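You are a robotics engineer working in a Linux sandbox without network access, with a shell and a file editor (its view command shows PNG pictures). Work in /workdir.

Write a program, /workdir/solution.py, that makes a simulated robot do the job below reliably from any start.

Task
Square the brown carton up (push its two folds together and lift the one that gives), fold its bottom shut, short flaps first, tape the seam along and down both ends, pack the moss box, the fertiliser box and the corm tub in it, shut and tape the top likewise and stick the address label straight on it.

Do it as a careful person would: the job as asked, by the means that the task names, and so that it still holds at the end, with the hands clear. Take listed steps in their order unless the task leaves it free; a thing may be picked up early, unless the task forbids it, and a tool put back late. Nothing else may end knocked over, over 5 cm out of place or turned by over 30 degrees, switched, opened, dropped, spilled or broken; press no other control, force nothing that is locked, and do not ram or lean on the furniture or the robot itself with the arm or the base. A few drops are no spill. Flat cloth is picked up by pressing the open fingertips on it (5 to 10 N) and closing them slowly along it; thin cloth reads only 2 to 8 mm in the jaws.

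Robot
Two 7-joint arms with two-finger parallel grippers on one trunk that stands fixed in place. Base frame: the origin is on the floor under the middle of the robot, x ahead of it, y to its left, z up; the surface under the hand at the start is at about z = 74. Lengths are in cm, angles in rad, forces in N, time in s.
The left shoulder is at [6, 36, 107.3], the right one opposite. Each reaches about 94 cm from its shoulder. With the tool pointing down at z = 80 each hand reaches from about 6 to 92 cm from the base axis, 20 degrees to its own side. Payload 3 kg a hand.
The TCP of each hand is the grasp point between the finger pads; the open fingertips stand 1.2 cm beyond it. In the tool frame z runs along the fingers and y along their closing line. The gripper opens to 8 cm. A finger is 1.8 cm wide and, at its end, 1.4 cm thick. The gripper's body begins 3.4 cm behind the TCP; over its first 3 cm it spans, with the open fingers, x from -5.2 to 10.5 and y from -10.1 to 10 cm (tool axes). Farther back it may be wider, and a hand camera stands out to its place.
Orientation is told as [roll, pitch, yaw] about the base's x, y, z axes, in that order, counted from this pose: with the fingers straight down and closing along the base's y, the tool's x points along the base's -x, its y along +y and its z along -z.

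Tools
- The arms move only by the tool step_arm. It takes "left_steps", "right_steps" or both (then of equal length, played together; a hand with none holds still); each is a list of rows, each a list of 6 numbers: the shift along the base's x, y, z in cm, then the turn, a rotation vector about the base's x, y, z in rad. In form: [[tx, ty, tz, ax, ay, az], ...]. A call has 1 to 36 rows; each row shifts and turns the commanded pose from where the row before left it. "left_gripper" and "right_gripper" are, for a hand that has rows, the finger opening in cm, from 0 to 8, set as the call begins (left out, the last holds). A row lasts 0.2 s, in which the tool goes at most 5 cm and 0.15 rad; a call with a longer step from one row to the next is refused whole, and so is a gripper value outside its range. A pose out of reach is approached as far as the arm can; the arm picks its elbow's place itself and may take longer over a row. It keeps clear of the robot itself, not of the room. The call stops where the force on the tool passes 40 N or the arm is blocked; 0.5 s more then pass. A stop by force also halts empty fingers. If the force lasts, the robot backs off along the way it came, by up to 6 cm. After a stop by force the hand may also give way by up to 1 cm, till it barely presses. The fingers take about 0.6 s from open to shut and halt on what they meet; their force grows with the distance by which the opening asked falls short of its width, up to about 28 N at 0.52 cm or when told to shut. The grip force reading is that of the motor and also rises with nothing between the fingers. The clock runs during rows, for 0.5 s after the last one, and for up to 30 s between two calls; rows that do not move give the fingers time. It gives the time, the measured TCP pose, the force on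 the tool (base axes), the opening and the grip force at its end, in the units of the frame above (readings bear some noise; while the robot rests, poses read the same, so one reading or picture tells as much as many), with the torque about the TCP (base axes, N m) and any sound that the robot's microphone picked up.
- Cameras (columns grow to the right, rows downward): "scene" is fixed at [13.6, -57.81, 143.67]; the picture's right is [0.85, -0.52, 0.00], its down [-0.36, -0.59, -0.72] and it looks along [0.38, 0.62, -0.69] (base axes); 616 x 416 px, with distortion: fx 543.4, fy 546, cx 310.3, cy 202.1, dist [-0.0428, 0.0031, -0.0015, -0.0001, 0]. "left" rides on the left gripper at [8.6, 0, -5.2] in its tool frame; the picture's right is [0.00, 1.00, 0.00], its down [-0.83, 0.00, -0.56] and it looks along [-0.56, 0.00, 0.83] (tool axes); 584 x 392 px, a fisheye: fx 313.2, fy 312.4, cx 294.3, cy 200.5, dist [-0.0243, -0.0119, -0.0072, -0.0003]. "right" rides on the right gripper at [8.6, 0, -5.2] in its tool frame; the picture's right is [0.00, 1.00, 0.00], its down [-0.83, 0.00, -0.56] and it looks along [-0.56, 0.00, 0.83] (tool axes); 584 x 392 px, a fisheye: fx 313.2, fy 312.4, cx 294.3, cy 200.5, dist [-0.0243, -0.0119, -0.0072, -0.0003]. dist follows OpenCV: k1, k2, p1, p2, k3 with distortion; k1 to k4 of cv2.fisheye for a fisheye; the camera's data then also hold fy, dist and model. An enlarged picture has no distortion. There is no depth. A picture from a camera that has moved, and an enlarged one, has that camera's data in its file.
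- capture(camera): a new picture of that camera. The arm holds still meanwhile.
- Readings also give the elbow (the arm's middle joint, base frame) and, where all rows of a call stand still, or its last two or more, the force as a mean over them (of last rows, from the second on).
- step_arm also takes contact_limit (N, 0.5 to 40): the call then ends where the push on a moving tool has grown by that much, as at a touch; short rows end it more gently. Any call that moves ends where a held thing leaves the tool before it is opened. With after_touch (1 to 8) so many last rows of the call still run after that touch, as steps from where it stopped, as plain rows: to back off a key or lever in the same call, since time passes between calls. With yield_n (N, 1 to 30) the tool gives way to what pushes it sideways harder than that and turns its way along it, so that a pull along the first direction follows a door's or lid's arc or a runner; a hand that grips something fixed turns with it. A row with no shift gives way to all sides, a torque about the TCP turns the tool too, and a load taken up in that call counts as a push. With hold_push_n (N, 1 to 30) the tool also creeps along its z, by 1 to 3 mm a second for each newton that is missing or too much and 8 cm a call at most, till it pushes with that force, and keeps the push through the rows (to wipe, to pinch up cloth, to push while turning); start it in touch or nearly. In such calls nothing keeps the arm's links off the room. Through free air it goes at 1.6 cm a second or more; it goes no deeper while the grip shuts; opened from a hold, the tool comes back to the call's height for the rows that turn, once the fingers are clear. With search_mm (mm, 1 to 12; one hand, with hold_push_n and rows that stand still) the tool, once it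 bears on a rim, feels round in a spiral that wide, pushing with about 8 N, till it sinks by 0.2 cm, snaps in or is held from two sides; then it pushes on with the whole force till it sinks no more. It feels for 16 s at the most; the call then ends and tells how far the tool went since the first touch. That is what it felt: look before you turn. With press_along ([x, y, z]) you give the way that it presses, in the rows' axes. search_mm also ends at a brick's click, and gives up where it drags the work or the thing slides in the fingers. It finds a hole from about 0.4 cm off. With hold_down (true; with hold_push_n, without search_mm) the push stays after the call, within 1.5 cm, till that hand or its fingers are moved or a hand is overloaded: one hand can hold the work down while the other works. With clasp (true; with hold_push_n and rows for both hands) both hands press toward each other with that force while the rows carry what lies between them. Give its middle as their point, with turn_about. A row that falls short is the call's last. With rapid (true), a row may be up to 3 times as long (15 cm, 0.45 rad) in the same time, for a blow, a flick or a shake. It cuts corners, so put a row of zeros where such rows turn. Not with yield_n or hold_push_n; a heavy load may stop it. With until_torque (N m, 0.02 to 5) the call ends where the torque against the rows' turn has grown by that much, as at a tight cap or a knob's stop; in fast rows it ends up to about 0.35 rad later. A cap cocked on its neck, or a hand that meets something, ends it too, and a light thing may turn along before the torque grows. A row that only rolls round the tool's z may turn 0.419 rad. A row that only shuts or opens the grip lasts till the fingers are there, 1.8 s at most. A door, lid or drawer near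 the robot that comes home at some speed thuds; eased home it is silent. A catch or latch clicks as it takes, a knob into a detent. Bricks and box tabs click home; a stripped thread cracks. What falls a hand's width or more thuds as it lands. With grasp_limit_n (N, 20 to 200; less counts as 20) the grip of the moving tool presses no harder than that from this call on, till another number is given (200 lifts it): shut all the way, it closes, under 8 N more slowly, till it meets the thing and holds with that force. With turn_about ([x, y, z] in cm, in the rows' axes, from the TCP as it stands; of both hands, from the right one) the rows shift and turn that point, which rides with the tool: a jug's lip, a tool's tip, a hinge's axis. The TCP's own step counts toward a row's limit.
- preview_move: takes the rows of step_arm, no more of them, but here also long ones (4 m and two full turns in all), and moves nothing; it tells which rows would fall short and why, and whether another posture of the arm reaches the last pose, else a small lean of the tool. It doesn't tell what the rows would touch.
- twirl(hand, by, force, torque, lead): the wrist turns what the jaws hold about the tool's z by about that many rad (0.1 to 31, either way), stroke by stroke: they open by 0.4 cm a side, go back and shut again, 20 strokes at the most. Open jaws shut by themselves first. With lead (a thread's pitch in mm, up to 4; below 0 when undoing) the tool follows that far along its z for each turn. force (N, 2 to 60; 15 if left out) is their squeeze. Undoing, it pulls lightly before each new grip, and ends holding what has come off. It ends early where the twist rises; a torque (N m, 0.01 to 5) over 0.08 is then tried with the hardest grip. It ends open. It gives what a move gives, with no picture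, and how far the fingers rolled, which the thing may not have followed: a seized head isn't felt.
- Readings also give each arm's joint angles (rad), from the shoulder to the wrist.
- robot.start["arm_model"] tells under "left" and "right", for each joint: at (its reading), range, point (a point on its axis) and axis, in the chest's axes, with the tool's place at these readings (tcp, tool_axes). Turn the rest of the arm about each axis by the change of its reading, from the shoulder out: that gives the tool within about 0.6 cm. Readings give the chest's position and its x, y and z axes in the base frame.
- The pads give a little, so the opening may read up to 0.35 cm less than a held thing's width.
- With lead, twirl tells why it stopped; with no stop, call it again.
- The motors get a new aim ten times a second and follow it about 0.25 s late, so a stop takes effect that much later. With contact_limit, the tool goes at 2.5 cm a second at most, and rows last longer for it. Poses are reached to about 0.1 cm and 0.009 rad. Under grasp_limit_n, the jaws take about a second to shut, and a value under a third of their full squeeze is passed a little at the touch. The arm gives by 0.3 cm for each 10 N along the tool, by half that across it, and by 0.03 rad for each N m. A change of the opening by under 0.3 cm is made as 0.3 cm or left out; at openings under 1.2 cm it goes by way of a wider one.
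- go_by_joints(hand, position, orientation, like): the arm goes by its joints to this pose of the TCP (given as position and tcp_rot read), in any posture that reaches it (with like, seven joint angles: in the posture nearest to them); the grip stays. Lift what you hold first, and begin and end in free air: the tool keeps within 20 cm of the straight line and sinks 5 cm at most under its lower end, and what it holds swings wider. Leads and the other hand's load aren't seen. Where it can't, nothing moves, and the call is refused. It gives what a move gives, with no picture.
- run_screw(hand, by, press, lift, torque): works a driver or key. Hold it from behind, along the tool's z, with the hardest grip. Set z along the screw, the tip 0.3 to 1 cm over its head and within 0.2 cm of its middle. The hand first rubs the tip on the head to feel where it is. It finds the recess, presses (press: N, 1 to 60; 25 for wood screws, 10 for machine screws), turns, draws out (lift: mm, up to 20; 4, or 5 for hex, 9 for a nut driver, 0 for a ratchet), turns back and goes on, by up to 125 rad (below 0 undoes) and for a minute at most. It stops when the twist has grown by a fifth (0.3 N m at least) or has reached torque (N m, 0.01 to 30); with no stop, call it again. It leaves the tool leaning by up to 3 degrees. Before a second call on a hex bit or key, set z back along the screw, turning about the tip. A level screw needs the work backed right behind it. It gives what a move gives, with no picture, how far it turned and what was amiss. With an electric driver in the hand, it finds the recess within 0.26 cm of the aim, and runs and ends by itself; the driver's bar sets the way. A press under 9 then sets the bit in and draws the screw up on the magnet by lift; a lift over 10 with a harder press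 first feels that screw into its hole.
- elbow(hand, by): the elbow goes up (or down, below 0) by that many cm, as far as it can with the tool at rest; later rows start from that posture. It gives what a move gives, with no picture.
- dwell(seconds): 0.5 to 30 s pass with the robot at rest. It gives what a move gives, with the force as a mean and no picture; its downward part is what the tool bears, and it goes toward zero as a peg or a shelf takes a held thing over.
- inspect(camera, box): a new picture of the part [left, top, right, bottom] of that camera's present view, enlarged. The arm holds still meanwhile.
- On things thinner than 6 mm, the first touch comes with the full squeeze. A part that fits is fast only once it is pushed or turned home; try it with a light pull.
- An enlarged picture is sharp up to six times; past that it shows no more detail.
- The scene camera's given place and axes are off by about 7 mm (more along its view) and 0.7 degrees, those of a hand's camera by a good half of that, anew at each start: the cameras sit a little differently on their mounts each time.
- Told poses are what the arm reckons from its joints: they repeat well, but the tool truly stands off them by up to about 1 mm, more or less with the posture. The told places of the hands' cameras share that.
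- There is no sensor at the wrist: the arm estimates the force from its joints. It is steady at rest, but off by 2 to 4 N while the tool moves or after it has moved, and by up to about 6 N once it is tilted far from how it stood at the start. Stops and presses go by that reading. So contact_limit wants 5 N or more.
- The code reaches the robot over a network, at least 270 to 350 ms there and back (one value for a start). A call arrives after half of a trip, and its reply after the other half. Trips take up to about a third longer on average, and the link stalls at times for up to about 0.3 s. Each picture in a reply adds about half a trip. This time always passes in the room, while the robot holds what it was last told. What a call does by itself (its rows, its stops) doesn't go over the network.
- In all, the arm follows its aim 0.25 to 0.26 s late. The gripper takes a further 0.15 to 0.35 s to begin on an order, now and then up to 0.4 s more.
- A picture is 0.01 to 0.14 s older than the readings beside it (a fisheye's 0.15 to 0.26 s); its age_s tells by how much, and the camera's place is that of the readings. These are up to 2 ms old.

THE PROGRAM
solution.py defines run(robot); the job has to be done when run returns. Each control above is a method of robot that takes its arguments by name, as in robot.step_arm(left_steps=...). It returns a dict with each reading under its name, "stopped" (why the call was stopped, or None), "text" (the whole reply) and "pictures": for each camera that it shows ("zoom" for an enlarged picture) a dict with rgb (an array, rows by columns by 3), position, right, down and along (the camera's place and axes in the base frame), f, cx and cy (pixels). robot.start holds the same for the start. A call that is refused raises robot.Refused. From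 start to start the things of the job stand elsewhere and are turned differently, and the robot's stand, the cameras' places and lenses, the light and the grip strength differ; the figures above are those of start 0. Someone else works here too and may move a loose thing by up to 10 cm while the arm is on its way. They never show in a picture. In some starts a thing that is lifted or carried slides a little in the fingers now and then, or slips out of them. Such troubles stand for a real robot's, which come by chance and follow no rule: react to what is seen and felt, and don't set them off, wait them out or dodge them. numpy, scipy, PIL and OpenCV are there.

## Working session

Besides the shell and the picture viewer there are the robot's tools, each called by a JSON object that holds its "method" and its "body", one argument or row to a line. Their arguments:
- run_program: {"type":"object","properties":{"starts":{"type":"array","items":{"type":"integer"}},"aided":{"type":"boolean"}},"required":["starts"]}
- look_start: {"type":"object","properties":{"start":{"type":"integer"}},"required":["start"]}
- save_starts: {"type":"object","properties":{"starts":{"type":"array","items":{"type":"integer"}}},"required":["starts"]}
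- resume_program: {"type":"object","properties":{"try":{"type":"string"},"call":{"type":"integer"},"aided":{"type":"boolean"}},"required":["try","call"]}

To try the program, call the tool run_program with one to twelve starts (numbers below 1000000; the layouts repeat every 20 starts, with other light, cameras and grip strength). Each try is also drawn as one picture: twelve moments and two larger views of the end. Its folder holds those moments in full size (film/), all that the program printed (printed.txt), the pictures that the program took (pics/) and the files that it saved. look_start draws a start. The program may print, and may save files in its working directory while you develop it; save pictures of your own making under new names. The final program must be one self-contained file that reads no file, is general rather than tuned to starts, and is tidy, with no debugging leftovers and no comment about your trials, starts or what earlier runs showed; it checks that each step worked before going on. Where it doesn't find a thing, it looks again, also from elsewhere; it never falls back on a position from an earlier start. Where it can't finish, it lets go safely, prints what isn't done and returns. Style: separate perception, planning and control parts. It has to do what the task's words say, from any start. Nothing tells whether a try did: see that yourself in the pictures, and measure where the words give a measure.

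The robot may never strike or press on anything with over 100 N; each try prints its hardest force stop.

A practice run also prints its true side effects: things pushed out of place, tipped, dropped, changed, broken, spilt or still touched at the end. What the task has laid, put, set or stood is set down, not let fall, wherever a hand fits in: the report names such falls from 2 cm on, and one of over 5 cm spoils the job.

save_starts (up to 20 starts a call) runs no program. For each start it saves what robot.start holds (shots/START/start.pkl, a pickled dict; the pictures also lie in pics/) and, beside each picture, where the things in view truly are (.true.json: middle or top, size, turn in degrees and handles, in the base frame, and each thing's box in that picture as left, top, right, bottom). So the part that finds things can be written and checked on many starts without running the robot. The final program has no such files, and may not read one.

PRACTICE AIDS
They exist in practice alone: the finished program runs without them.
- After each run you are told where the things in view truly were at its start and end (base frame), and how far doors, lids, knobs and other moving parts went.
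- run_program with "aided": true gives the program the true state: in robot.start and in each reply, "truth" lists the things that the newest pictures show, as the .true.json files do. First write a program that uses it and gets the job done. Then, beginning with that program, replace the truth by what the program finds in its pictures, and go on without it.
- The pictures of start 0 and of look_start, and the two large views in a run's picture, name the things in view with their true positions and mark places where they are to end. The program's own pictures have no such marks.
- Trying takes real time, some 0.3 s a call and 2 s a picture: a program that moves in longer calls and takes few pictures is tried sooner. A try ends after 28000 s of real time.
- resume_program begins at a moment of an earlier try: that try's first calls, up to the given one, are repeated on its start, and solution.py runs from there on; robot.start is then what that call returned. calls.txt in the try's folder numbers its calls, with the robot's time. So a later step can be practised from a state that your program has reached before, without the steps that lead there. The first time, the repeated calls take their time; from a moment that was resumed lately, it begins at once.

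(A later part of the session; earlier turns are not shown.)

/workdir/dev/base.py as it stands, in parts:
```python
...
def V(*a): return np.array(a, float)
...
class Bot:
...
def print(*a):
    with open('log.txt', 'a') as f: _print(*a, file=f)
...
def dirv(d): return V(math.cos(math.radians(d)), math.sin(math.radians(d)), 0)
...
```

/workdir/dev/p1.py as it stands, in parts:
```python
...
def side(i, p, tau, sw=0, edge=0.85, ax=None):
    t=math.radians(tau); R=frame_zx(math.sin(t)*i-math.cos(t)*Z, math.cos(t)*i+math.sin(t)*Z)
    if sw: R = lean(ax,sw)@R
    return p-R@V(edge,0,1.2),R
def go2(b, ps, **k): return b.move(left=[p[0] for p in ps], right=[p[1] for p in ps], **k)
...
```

{"method": "resume_program", "body": {
  "try": "042_start16",
  "call": 188,
  "aided": true
}}

```text
start 16: the program ran to its end; ended at 379 s after 13 calls; force stops 0; side effects: carton right is still touched; carton left is still touched; picture: runs/043_start16/film.png
truly, at the start (base frame, cm): brown carton middle [46.3, -8.7, 74.2], turned -107.0 degrees; moss box middle [50.7, 20.8, 76.0], turned -178.0 degrees; brown carton inside top [42.5, -7.5, 80.8], turned -107.0 degrees; fertiliser box middle [50.4, 8.2, 75.5], turned 41.0 degrees; corm tub middle [40.1, 19.6, 76.6], turned 119.0 degrees; address label middle [63.3, 18.0, 81.5], turned -85.0 degrees; brown carton back top flap middle [50.1, -23.4, 75.0], turned to 0.0 degrees (shut 90.0, open 0.0); brown carton right top flap middle [48.7, -26.6, 74.4], turned to -0.0 degrees (shut 90.0, open 0.0); brown carton back wall middle [42.6, -21.1, 75.0], turned to 178.0 degrees (shut 90.0, open 0.0); label feeder middle [67.2, 18.3, 77.7], turned -85.0 degrees; brown carton front top flap middle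 [53.9, -11.0, 74.2], turned to 0.0 degrees (shut 90.0, open 0.0); brown carton right wall middle [41.5, -24.5, 74.4], turned to 2.0 degrees (shut 90.0, open 0.0); brown carton left top flap middle [54.5, -7.5, 74.8], turned to 0.0 degrees (shut 90.0, open 0.0); green tape gun middle [51.8, -42.9, 76.9], turned 2.0 degrees; brown carton left wall middle [47.3, -5.3, 74.8], turned to 2.0 degrees (shut 90.0, open 0.0); brown carton back bottom flap middle [35.0, -18.8, 75.0], turned to 0.0 degrees (shut 90.0, open 0.0)
truly, at the end (base frame, cm): brown carton middle [44.1, -20.1, 85.1], turned -82.0 degrees; moss box middle [50.7, 20.8, 76.0], turned -178.0 degrees; brown carton inside top [50.7, -19.2, 89.1], turned -82.0 degrees; fertiliser box middle [56.1, 6.1, 75.5], turned 39.0 degrees; corm tub middle [40.1, 19.6, 76.6], turned 119.0 degrees; address label middle [63.3, 18.0, 81.5], turned -85.0 degrees; brown carton left bottom flap middle [49.7, -12.5, 89.3], turned to 89.9 degrees (shut 90.0, open 0.0); brown carton right bottom flap middle [51.8, -26.1, 89.3], turned to 89.9 degrees (shut 90.0, open 0.0); brown carton left wall middle [49.3, -9.2, 85.1], turned to 89.1 degrees (shut 90.0, open 0.0); brown carton right wall middle [52.2, -29.3, 85.1], turned to 89.1 degrees (shut 90.0, open 0.0); brown carton front bottom flap middle [47.4, -19.7, 89.7], turned to 90.3 degrees (shut 90.0, open 0.0); brown carton back bottom flap middle [54.1, -18.9, 89.7], turned to 90.1 degrees (shut 90.0, open 0.0); brown carton left top flap middle [49.3, -9.2, 77.7], turned to 0.0 degrees (shut 90.0, open 0.0); brown carton right top flap middle [52.2, -29.3, 77.7], turned to -0.0 degrees (shut 90.0, open 0.0); brown carton back wall middle [57.4, -18.4, 85.1], turned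 to 90.9 degrees (shut 90.0, open 0.0); green tape gun middle [51.9, -43.0, 76.9], turned 2.0 degrees
truly, parts that move: brown carton back top flap turns from 90 (shut) to 0 (open) degrees: 0 at the start, 0 to 0 on the way, 0 at the end; brown carton right top flap turns from 90 (shut) to 0 (open) degrees: -0 at the start, -0 to -0 on the way, -0 at the end; brown carton back wall turns from 90 (shut) to 0 (open) degrees: 178 at the start, 90.9 to 178 on the way, 90.9 at the end; brown carton front top flap turns from 90 (shut) to 0 (open) degrees: 0 at the start, -0.6 to 1.8 on the way, -0.6 at the end; brown carton right wall turns from 90 (shut) to 0 (open) degrees: 2 at the start, 2 to 89.1 on the way, 89.1 at the end; brown carton left top flap turns from 90 (shut) to 0 (open) degrees: 0 at the start, 0 to 0 on the way, 0 at the end; brown carton left wall turns from 90 (shut) to 0 (open) degrees: 2 at the start, 2 to 89.1 on the way, 89.1 at the end; brown carton back bottom flap turns from 90 (shut) to 0 (open) degrees: 0 at the start, 0 to 90.3 on the way, 90.1 at the end
```

```bash
cd /workdir && ./lg; rm -f /tmp/a.png; ./pv 3 0.6 a b c15 c30 c45 c90 stop; tail -2 $(./last)/calls.txt
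```

```text
a [43.8, -20.2, 85.1] -81.0 90 [-0.6, 10.5, -1.6] [4.5, -10.9, -0.5] [47.08, -7.74, 84.88] 4.99
b [43.8, -20.2, 85.1] -82.0 90 [-1.0, 9.3, -1.6] [4.5, -9.2, -0.6] [47.09, -7.8, 87.81] 4.99
c15 [43.8, -20.2, 85.1] -82.0 90 [-0.8, 9.8, -1.3] [3.3, -11.0, -1.4] [47.12, -7.75, 88.38] 4.99
c30 [43.7, -20.2, 85.1] -82.0 90 [-0.7, 10.1, -1.9] [3.4, -10.9, 0.2] [47.36, -7.75, 88.84] 4.99
c45 [43.8, -20.2, 85.5] -82.0 92 [-1.5, 10.4, -1.1] [3.2, -12.0, 0.6] [47.63, -7.7, 89.3] 4.99
c60 [44.1, -20.1, 85.1] -82.0 90 [-0.9, 7.7, 4.5] [1.3, -9.4, 8.5] [47.94, -7.78, 89.91] 4.98
c90 [44.1, -20.1, 85.1] -82.0 90 [-0.9, 9.4, -1.8] [2.0, -10.3, 0.3] [48.89, -7.62, 89.91] 4.99
200 378.6 s step_arm
201 379.0 s capture
```

View /tmp/a.png

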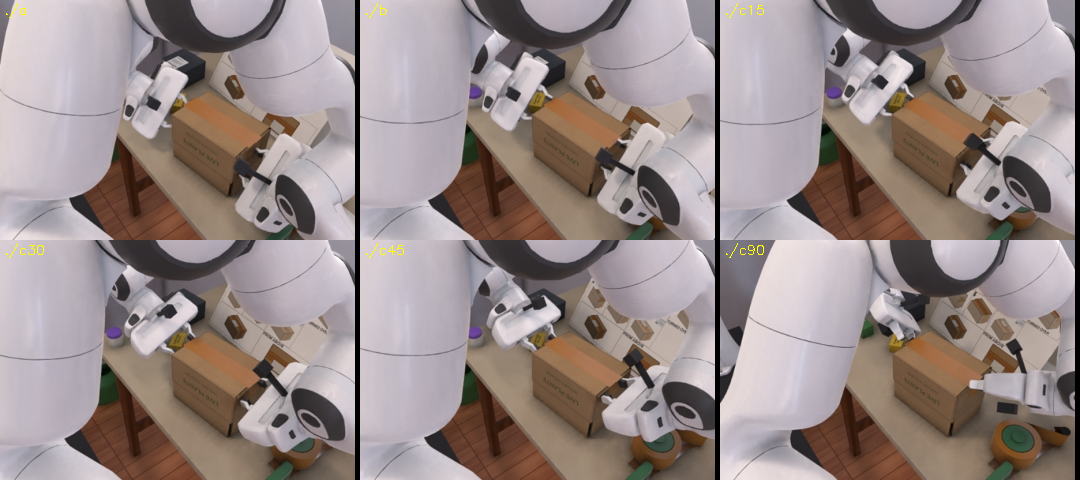

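```bash
cd /workdir && cat > dev/r2.py <<'E'
def run(robot):
    try: main(Bot(robot), robot)
    except Abort: pass
def main(b, robot):
    m=V(50.45,-19.22,85.1); e=dirv(-81.5); f=np.cross(Z,e)
    def P(z, w, tau, sw=0):
        p = m + z*Z
        return side(e,p-w*e,tau,sw,ax=-e), side(-e,p+w*e,tau,sw,ax=-e)
    def rep(tag):
        rp=b.r.capture(camera='scene'); T={x['name']:x for x in rp['truth']}; c=T['brown carton']; print(tag,c['centre'],c['yaw'],c['tilt'],b.last['left_ft_force'],b.last['right_ft_force'],b.last['left_position'],b.last['left_opening'])
    go2(b,[P(0,12,63,-45),P(3,12,63,0)],v=1)
    for tau,op,w in ((63,5,9.85),(63,0,9.85),(80,5,9.85),(89,5,9.85),(89,5,10.1)):
        go2(b,[P(3,11.2,tau)],v=1,lg=op,rg=op); go2(b,[P(3,w,tau)],v=0.2); rep('tau%d op%d'%(tau,op))
        go2(b,[P(4.2,w,tau)],v=0.3); rep('   lifted')
        go2(b,[P(3,w,tau)],v=0.3); rep('   down'); go2(b,[P(3,11.2,tau)],v=0.5)
E
./mkr
```

```text
(no output)
```

{"method": "resume_program", "body": {
  "try": "042_start16",
  "call": 188,
  "aided": true
}}

```text
start 16: the program ran to its end; ended at 417 s after 41 calls; force stops 0; side effects: none; picture: runs/044_start16/film.png
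truly, at the start (base frame, cm): brown carton middle [46.3, -8.7, 74.2], turned -107.0 degrees; moss box middle [50.7, 20.8, 76.0], turned -178.0 degrees; brown carton inside top [42.5, -7.5, 80.8], turned -107.0 degrees; fertiliser box middle [50.4, 8.2, 75.5], turned 41.0 degrees; corm tub middle [40.1, 19.6, 76.6], turned 119.0 degrees; address label middle [63.3, 18.0, 81.5], turned -85.0 degrees; brown carton back top flap middle [50.1, -23.4, 75.0], turned to 0.0 degrees (shut 90.0, open 0.0); brown carton right top flap middle [48.7, -26.6, 74.4], turned to -0.0 degrees (shut 90.0, open 0.0); brown carton back wall middle [42.6, -21.1, 75.0], turned to 178.0 degrees (shut 90.0, open 0.0); label feeder middle [67.2, 18.3, 77.7], turned -85.0 degrees; brown carton front top flap middle [53.9, -11.0, 74.2], turned to 0.0 degrees (shut 90.0, open 0.0); brown carton right wall middle [41.5, -24.5, 74.4], turned to 2.0 degrees (shut 90.0, open 0.0); brown carton left top flap middle [54.5, -7.5, 74.8], turned to 0.0 degrees (shut 90.0, open 0.0); green tape gun middle [51.8, -42.9, 76.9], turned 2.0 degrees; brown carton left wall middle [47.3, -5.3, 74.8], turned to 2.0 degrees (shut 90.0, open 0.0); brown carton back bottom flap middle [35.0, -18.8, 75.0], turned to 0.0 degrees (shut 90.0, open 0.0)
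truly, at the end (base frame, cm): brown carton middle [44.1, -20.1, 85.1], turned -81.0 degrees; brown carton inside top [50.7, -19.1, 89.1], turned -81.0 degrees; fertiliser box middle [56.1, 6.1, 75.5], turned 39.0 degrees; address label middle [63.3, 18.0, 81.5], turned -85.0 degrees; brown carton left wall middle [49.1, -9.1, 85.1], turned to 89.1 degrees (shut 90.0, open 0.0); brown carton right wall middle [52.4, -29.2, 85.1], turned to 89.1 degrees (shut 90.0, open 0.0); brown carton left bottom flap middle [49.6, -12.4, 89.3], turned to 89.9 degrees (shut 90.0, open 0.0); brown carton right bottom flap middle [51.9, -25.9, 89.3], turned to 89.9 degrees (shut 90.0, open 0.0); brown carton right top flap middle [52.4, -29.2, 77.7], turned to -0.0 degrees (shut 90.0, open 0.0); brown carton left top flap middle [49.1, -9.1, 77.7], turned to 0.0 degrees (shut 90.0, open 0.0); brown carton front bottom flap middle [47.4, -19.6, 89.7], turned to 90.2 degrees (shut 90.0, open 0.0); brown carton back bottom flap middle [54.1, -18.7, 89.7], turned to 89.9 degrees (shut 90.0, open 0.0); brown carton back wall middle [57.4, -18.2, 85.1], turned to 90.9 degrees (shut 90.0, open 0.0); green tape gun middle [51.9, -43.0, 76.9], turned 2.0 degrees; brown carton front top flap middle [44.1, -20.1, 77.3], turned to 0.0 degrees (shut 90.0, open 0.0); carton leaflet middle [80.7, -12.3, 87.3], turned -92.0 degrees
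truly, parts that move: brown carton back top flap turns from 90 (shut) to 0 (open) degrees: 0 at the start, 0 to 0 on the way, 0 at the end; brown carton right top flap turns from 90 (shut) to 0 (open) degrees: -0 at the start, -0 to -0 on the way, -0 at the end; brown carton back wall turns from 90 (shut) to 0 (open) degrees: 178 at the start, 90.9 to 178 on the way, 90.9 at the end; brown carton front top flap turns from 90 (shut) to 0 (open) degrees: 0 at the start, -1.3 to 1.4 on the way, 0 at the end; brown carton right wall turns from 90 (shut) to 0 (open) degrees: 2 at the start, 2 to 89.1 on the way, 89.1 at the end; brown carton left top flap turns from 90 (shut) to 0 (open) degrees: 0 at the start, 0 to 0 on the way, 0 at the end; brown carton left wall turns from 90 (shut) to 0 (open) degrees: 2 at the start, 2 to 89.1 on the way, 89.1 at the end; brown carton back bottom flap turns from 90 (shut) to 0 (open) degrees: 0 at the start, 0 to 90.3 on the way, 89.9 at the end
```

```bash
cd /workdir && ./lg
```

```text
tau63 op5 [43.9, -20.3, 85.1] -81.0 90 [-3.1, 21.2, -0.9] [4.6, -21.1, -0.4] [48.89, -7.61, 87.84] 4.99
   lifted [43.9, -20.3, 85.2] -81.0 90 [-2.4, 22.6, -2.1] [4.5, -22.0, -2.2] [48.89, -7.63, 89.02] 4.99
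   down [44.0, -20.3, 85.1] -81.0 90 [-2.3, 19.1, -0.5] [4.4, -21.8, 34.6] [48.83, -7.68, 87.9] 4.99
tau63 op0 [44.0, -20.2, 85.2] -81.0 90 [-2.7, 20.0, -1.9] [5.4, -20.3, -0.8] [48.89, -7.57, 87.82] 0.0
   lifted [44.0, -20.3, 85.2] -81.0 90 [-2.2, 21.0, -3.2] [4.9, -22.5, -0.4] [48.93, -7.62, 89.02] 0.0
   down [44.1, -20.2, 85.1] -81.0 90 [-2.2, 20.5, -0.6] [4.6, -21.3, 0.7] [48.88, -7.55, 87.86] 0.0
tau80 op5 [44.2, -20.2, 85.2] -81.0 90 [-4.9, 20.3, 3.8] [6.6, -20.7, -0.4] [48.84, -7.74, 87.57] 4.99
   lifted [44.3, -20.3, 86.2] -81.0 90 [-2.9, 20.5, -3.1] [6.1, -20.1, -2.0] [48.85, -7.7, 88.5] 4.99
   down [44.3, -20.3, 85.2] -81.0 90 [-5.0, 20.1, 4.8] [6.2, -23.2, 2.4] [48.89, -7.8, 87.57] 4.99
tau89 op5 [44.2, -20.2, 85.1] -81.0 90 [-5.0, 21.3, 3.6] [6.9, -20.6, 0.3] [48.86, -7.89, 87.38] 4.99
   lifted [44.2, -20.2, 86.2] -81.0 90 [-3.4, 19.7, -2.6] [6.8, -20.3, -2.2] [48.88, -7.85, 88.33] 4.99
   down [44.2, -20.3, 85.1] -81.0 90 [-3.7, 19.4, 4.1] [5.2, -22.2, 2.3] [48.89, -7.93, 87.39] 4.99
tau89 op5 [44.2, -20.2, 85.1] -81.0 90 [-3.8, 16.6, 2.6] [7.3, -16.2, -0.7] [48.83, -7.85, 87.38] 4.98
   lifted [44.3, -20.2, 86.2] -81.0 90 [-2.3, 16.1, -2.5] [5.8, -14.9, -2.3] [48.83, -7.78, 88.38] 4.98
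   down [44.3, -20.2, 85.1] -81.0 90 [-2.6, 14.7, 2.2] [6.3, -13.5, 2.9] [48.87, -7.85, 87.37] 4.98
```

```bash
cd /workdir; ls; ls dev; cat mkr
```

```text
dev
last
lg
mk
mkr
pics
pv
runs
shots
solution.py
start0
base.py
body.py
cam.py
e1.py
e2.py
e3.py
e4.py
g.py
kin.py
off.py
p1.py
plan.py
r1.py
r2.py
s1.py
s2.py
start16.py
t1.py
tile.py
#!/bin/bash
cd /workdir; ./mk dev/base.py dev/kin.py dev/plan.py dev/start16.py dev/p1.py dev/g.py dev/r2.py
```

```bash
cd /workdir; cat dev/base.py dev/kin.py dev/plan.py
```

```text
import math
import numpy as np
import cv2
from scipy.spatial.transform import Rotation as Rot

R_DOWN = np.diag([-1.0, 1.0, -1.0])
def V(*a): return np.array(a, float)
def unit(v):
    v = np.asarray(v, float); return v / np.linalg.norm(v)
def rot(axis, a): return Rot.from_rotvec(unit(axis) * a).as_matrix()
def rx(d): return rot([1,0,0], math.radians(d))
def ry(d): return rot([0,1,0], math.radians(d))
def rz(d): return rot([0,0,1], math.radians(d))
def rpy2R(r): return Rot.from_euler('xyz', r).as_matrix() @ R_DOWN
def R2rpy(R): return Rot.from_matrix(R @ R_DOWN.T).as_euler('xyz')
def rvec(R): return Rot.from_matrix(R).as_rotvec()
def frame_zx(z, x):
    z = unit(z); x = unit(np.asarray(x, float) - z * (z @ np.asarray(x, float)))
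    return np.column_stack([x, np.cross(z, x), z])
def frame_zy(z, y):
    z = unit(z); y = unit(np.asarray(y, float) - z * (z @ np.asarray(y, float)))
    return np.column_stack([np.cross(y, z), y, z])
CAM_P = V(8.6, 0, -5.2)
CAM_R = np.column_stack([V(0,1,0), V(-0.8272,0,-0.562), V(-0.562,0,0.8272)])
def look_pose(eye, target, down):
    z = unit(np.asarray(target, float) - eye)
    C = frame_zy(z, down)
    R = C @ CAM_R.T
    u,_,vt = np.linalg.svd(R); R = u@vt
    return np.asarray(eye, float) - R @ CAM_P, R

class Abort(Exception): pass
class Bot:
    def __init__(s, robot):
        s.r = robot; s.last = robot.start; s.n = 0
        s.cmd = {h: s.pose(h) for h in ('left', 'right')}
    def pose(s, h):
        return V(*s.last[h + '_position']), rpy2R(s.last[h + '_tcp_rot'])
    def force(s, h): return V(*s.last[h + '_ft_force'])
    def show(s, tag=''):
        L = s.last
        print(tag, 't=%.1f' % L['t'], 'STOP' if L.get('stopped') else '')
        for h in ('left', 'right'):
            print('   ', h[0], L[h + '_position'], L[h + '_tcp_rot'], 'F', L[h + '_ft_force'], 'op', L[h + '_opening'], L[h + '_grip_force'], 'q', np.round(L[h + '_joint angles'], 2).tolist())
    def move(s, left=None, right=None, v=4.0, w=0.13, lg=None, rg=None, **kw):
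        paths = {}
        for h, p in (('left', left), ('right', right)):
            if p is not None:
                paths[h] = [s.cmd[h]] + (list(p) if isinstance(p, list) else [p])
        m = max(len(p) for p in paths.values())
        rows = {h: [] for h in paths}
        for i in range(m - 1):
            d = {}
            for h, p in paths.items():
                a, b = p[min(i, len(p) - 1)], p[min(i + 1, len(p) - 1)]
                d[h] = (np.asarray(b[0], float) - a[0], rvec(b[1] @ a[1].T))
            n = max(1, *[math.ceil(max(np.linalg.norm(t) / v, np.linalg.norm(r) / w) - 1e-6) for t, r in d.values()])
            for h, (t, r) in d.items():
                rows[h] += [[float(x) for x in np.r_[t, r] / n]] * n
        N = len(next(iter(rows.values())))
        for k in range(0, N, 36):
            a = {h + '_steps': rows[h][k:k + 36] for h in rows}
            if lg is not None: a['left_gripper'] = lg
            if rg is not None: a['right_gripper'] = rg
            s.last = s.r.step_arm(**a, **kw)
            if s.last['stopped']:
                for h in paths: s.cmd[h] = s.pose(h)
                if 'contact_limit' not in kw:
                    print('stopped:', s.last['stopped'][:120]); s.show(); tru(s,'stop',cams=('scene','left','right'),name='stop'); raise Abort()
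                return False
        for h, p in paths.items():
            s.cmd[h] = (np.asarray(p[-1][0], float), p[-1][1])
            q, Q = s.pose(h); dp = np.linalg.norm(q-s.cmd[h][0]); dr = np.linalg.norm(rvec(Q@s.cmd[h][1].T))
            if dp > 1.2+np.linalg.norm(s.force(h))/15 or dr > 0.08:
                print('SHORT', h, round(dp,2), round(dr,3), s.last['text'][:300]); s.show(); raise Abort()
        return True
    def joints(s, h, p, R, like=None):
        kw = {} if like is None else {'like': [float(x) for x in like]}
        s.last = s.r.go_by_joints(hand=h, position=[float(x) for x in p], orientation=[float(x) for x in R2rpy(R)], **kw)
        s.cmd[h] = s.pose(h)
    def snap(s, cam, name=None, box=None):
        rep = s.r.capture(camera=cam) if box is None else s.r.inspect(camera=cam, box=[int(b) for b in box])
        pic = rep['pictures'][cam if box is None else 'zoom']
        if name:
            import pickle
            cv2.imwrite(name + '.png', pic['rgb'][:, :, ::-1])
            pickle.dump({'pic': pic, 'last': {k: v for k, v in s.last.items() if k != 'pictures'}, 'truth': rep.get('truth')}, open(name + '.pkl', 'wb'))
        return pic

def tru(b, tag='', cams=('scene',), name=None):
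    T = {}
    for c in cams:
        rep = b.r.capture(camera=c)
        for x in rep.get('truth') or []: T[x['name']] = x
        if name: cv2.imwrite('%s_%s.png' % (name, c), rep['pictures'][c]['rgb'][:, :, ::-1])
    s = ''
    for n, x in sorted(T.items()):
        if n == 'brown carton': s += 'C%s y%s t%s ' % (x['centre'], x['yaw'], x['tilt'])
        elif 'now' in x: s += ''.join(w[0] for w in n.split()[2:]).upper() + '=%g ' % x['now']
        elif not any(k in n for k in ('moss', 'fert', 'corm', 'label', 'gun', 'leaflet', 'post', 'inside', 'pot')): s += '[%s %s]' % (n, x)
    L = b.last
    print('##', tag, s, 'FL', L['left_ft_force'], 'FR', L['right_ft_force'])
    return T
def truth0(robot):
    return {x['name']: x for x in robot.start['truth']}

_print = print
def print(*a):
    with open('log.txt', 'a') as f: _print(*a, file=f)
X, Y, Z = np.eye(3)
def dirv(d): return V(math.cos(math.radians(d)), math.sin(math.radians(d)), 0)
def guntruth(b, tag, cam='right', name=None):
    rep = b.r.capture(camera=cam)
    if name: cv2.imwrite(name + '.png', rep['pictures'][cam]['rgb'][:, :, ::-1])
    g = [x for x in rep.get('truth') or [] if 'tape' in x['name']]
    p, R = b.pose('right'); L = b.last
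    print('##', tag, [(x['name'][:12], np.round((V(*x['centre']) - p) @ R, 1).tolist(), x['yaw'], x['tilt']) for x in g], 'F', L['right_ft_force'], 'M', L['right_moment'], 'op', L['right_opening'], L['right_grip_force'], [l for l in L['text'].split('\n') if 'sound' in l or 'hear' in l])
class Arm:
    """Kinematics of one arm, from the joint axes that the robot reports."""
    def __init__(self, model, chest, axes):
        A = np.array(axes, float).T
        self.q0 = np.array(model['at'])
        self.lo, self.hi = np.array(model['range']).T
        self.point = np.array(model['point']) @ A.T + chest
        axis = np.array(model['axis']) @ A.T
        self.axis = axis / np.linalg.norm(axis, axis=1)[:, None]
        self.tcp = A @ np.array(model['tcp']) + chest
        u, _, vt = np.linalg.svd(A @ np.array(model['tool_axes']).T)
        self.tool = u @ vt
        self.K = np.array([[[0, -z, y], [z, 0, -x], [-y, x, 0]] for x, y, z in self.axis])
        self.K2 = self.K @ self.K

    def fk(self, q):
        d = np.asarray(q) - self.q0
        turns = np.eye(3) + np.sin(d)[:, None, None] * self.K + (1 - np.cos(d))[:, None, None] * self.K2
        R, t = np.eye(3), np.zeros(3)
        points, axes = np.zeros((7, 3)), np.zeros((7, 3))
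        for i in range(7):
            points[i], axes[i] = R @ self.point[i] + t, R @ self.axis[i]
            R = R @ turns[i]
            t = points[i] - R @ self.point[i]
        return R @ self.tcp + t, R @ self.tool, points, axes

    def ik(self, p, R, q, margin=0.08, steps=40, centre=0.15):
        q = np.array(q, float)
        mid, half = (self.lo + self.hi) / 2, (self.hi - self.lo) / 2
        for k in range(steps):
            tp, tR, points, axes = self.fk(q)
            err = np.r_[(p - tp) / 30, rvec(R @ tR.T)]
            size = np.linalg.norm(err)
            if size < 1e-3 and k > 3:
                break
            J = np.vstack([np.cross(axes, tp - points).T / 30, axes.T])
            near = (q - mid) / half
            W = 1 / (1 + 20 * near ** 8)
            Jp = (J * W).T @ np.linalg.inv((J * W) @ J.T + 1e-4 * np.eye(6))
            drift = -centre * near ** 5 if k < steps - 6 else np.zeros(7)
            dq = Jp @ err + drift - Jp @ (J @ drift)
            q = np.clip(q + dq * min(1, 0.4 / (np.abs(dq).max() + 1e-9)), self.lo + margin, self.hi - margin)
        tp, tR, _, _ = self.fk(q)
        return q, np.linalg.norm(np.r_[(p - tp) / 30, rvec(R @ tR.T)]) < 0.01

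    def room(self, q):
        return float(np.minimum(q - self.lo, self.hi - q).min())
def chain(a, b, r, n): return [np.r_[a + (b - a) * k, r] for k in np.linspace(0, 1, n)]
HAND_BALLS = np.array(chain(V(0,-7,-7), V(0,7,-7), 3.4, 7) + chain(V(0,0,-21.7), V(0,0,-13.7), 4.8, 3)
    + [[9.3,0,-6.3,2.1],[5.5,0,-7.5,1.2],[-3.5,0,-7.4,2.6],[0,-4.5,-1,1.8],[0,4.5,-1,1.8],[0,0,-1,1.8]])
def balls(arm, q, load=None):
    p, R, P, A = arm.fk(q)
    S, E, W = P[0], P[3], P[4]
    fore = A[4] * np.sign(A[4] @ (W - E))
    o = chain(S, P[2], 6, 6) + chain(E - 5 * A[3], E + 5 * A[3], 6, 3) + chain(W - 38.4 * fore, W - 22.4 * fore, 5.8, 4)
    o += chain(W - 20 * fore + 4 * A[5], W + 8.5 * A[5], 3.8, 6) + chain(W, W + 6 * A[5], 5.3, 2) + chain(W, p - 20.7 * R[:, 2], 5.2, 3)
    t = HAND_BALLS if load is None else np.vstack([HAND_BALLS, load])
    return np.vstack([o, np.c_[p + t[:, :3] @ R.T, t[:, 3]]])
def ballgap(a, b):
    return (np.linalg.norm(a[:, None, :3] - b[None, :, :3], axis=2) - a[:, None, 3] - b[None, :, 3]).min()
def boxgap(a, box):
    c, R, half = box
    d = np.abs((a[:, :3] - c) @ R) - half
    return (np.linalg.norm(np.maximum(d, 0), axis=1) + np.minimum(d.max(axis=1), 0) - a[:, 3]).min()
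class Planner:
    def __init__(s, start):
        s.arm = {h: Arm(start['arm_model'][h], V(*start['chest position']), start['chest axes']) for h in ('left', 'right')}
        s.boxes = {}; s.load = {'left': None, 'right': None}; s.rng = np.random.default_rng(0)
        s.posts = np.array([b for a in s.arm.values() for b in chain(a.point[0] - 28 * Z, a.point[0], 8, 5)])
    def clear(s, h, q, other):
        a = balls(s.arm[h], q, s.load[h])
        own = min(ballgap(a[24:], a[:9]), ballgap(a[24:31], a[9:17]) + 1, ballgap(a[34:], a[9:19]) + 1)
        return min([ballgap(a, other) - 3, ballgap(a[12:], s.posts) - 2, own - 1, (a[:, 2] - a[:, 3]).min() - 77] + [boxgap(a, b) for b in s.boxes.values()])
    def route(s, h, q0, q1, other, want=3):
        arm = s.arm[h]
        c0, c1 = s.clear(h, q0, other), s.clear(h, q1, other)
        def free(a, b):
            n = int(np.abs(b - a).max() / 0.07) + 2
            for k in s.rng.permutation(n):
                q = a + (b - a) * k / (n - 1)
                need = min(want, c0 - 0.3 + 4 * np.abs(q - q0).max(), c1 - 0.3 + 4 * np.abs(q - q1).max())
                if s.clear(h, q, other) < need: return False
            return True
        if free(q0, q1): return [q0, q1]
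        vias = [np.clip(q0 + (q1 - q0) * s.rng.uniform(0.1, 0.9) + s.rng.normal(0, 1, 7) * s.rng.uniform(0.1, 0.8), arm.lo + 0.2, arm.hi - 0.2) for _ in range(500)]
        vias.sort(key=lambda q: np.linalg.norm(q - q0) + np.linalg.norm(q - q1))
        heads, tails = [], []
        for q in vias:
            if s.clear(h, q, other) < want: continue
            a, b = free(q0, q), free(q, q1)
            if a and b: return [q0, q, q1]
            if a:
                for t in tails[:5]:
                    if free(q, t): return [q0, q, t, q1]
                heads.append(q)
            if b:
                for t in heads[:5]:
                    if free(t, q): return [q0, t, q, q1]
                tails.append(q)
        return None
    def legs(s, h, a, b):
        arm = s.arm[h]
        P = np.array([arm.fk(a + (b - a) * k)[0] for k in np.linspace(0, 1, 9)])
        off = np.linalg.norm(P - np.linspace(P[0], P[-1], 9), axis=1).max()
        if off < 12 and P[:, 2].min() > min(P[0, 2], P[-1, 2]) - 3: return [b]
        return s.legs(h, a, (a + b) / 2) + s.legs(h, (a + b) / 2, b)
def jq(b, h): return V(*b.last[h + '_joint angles'])
def travel(b, h, p, R, like):
    if not hasattr(b, 'pl'): b.pl = Planner(START)
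    pl = b.pl; arm = pl.arm[h]; o = 'left' if h == 'right' else 'right'
    q1, ok = arm.ik(p, R, like, centre=0.05)
    if not ok: print('no ik'); raise Abort()
    rt = pl.route(h, jq(b, h), q1, balls(pl.arm[o], jq(b, o), pl.load[o]))
    if rt is None: print('no route'); raise Abort()
    qs = [q for a, c in zip(rt, rt[1:]) for q in pl.legs(h, a, c)]
    def go(q, depth=0):
        try: b.joints(h, *arm.fk(q)[:2], like=q)
        except b.r.Refused as err:
            q0 = jq(b, h); n = int(np.abs(q - q0).max() / 0.12) + 1
            print('   refused -> rows')
            b.move(**{h: [arm.fk(q0 + (q - q0) * k / n)[:2] for k in range(1, n + 1)]})
    for q in qs: go(q)
    b.move(**{h: (p, R)})
    print('   travel', h, len(rt), len(qs), 'dq', np.round(np.abs(jq(b, h) - q1).max(), 2), np.round(q1, 1).tolist())

def gunload(be=18.3,gu=-4.2):
    be=math.radians(be); u=V(-math.cos(be),0,math.sin(be)); v=V(0,1,0); w=np.cross(u,v)
    G=lambda a,b,c=0:(a-gu)*u+(b+1.8)*v+c*w
    return np.array(chain(G(-14.2,-1.8),G(-3,-1.8),1.6,6)+chain(G(14.15,-5.05,-1.7),G(14.15,-5.05,1.7),1.3,3)+chain(G(-2,-2,-1.5),G(12,-3.5,-1.5),1.6,7)+[np.r_[G(3.2+3*math.cos(t),0.75+3*math.sin(t)),3.2] for t in np.arange(8)*math.pi/4])
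```

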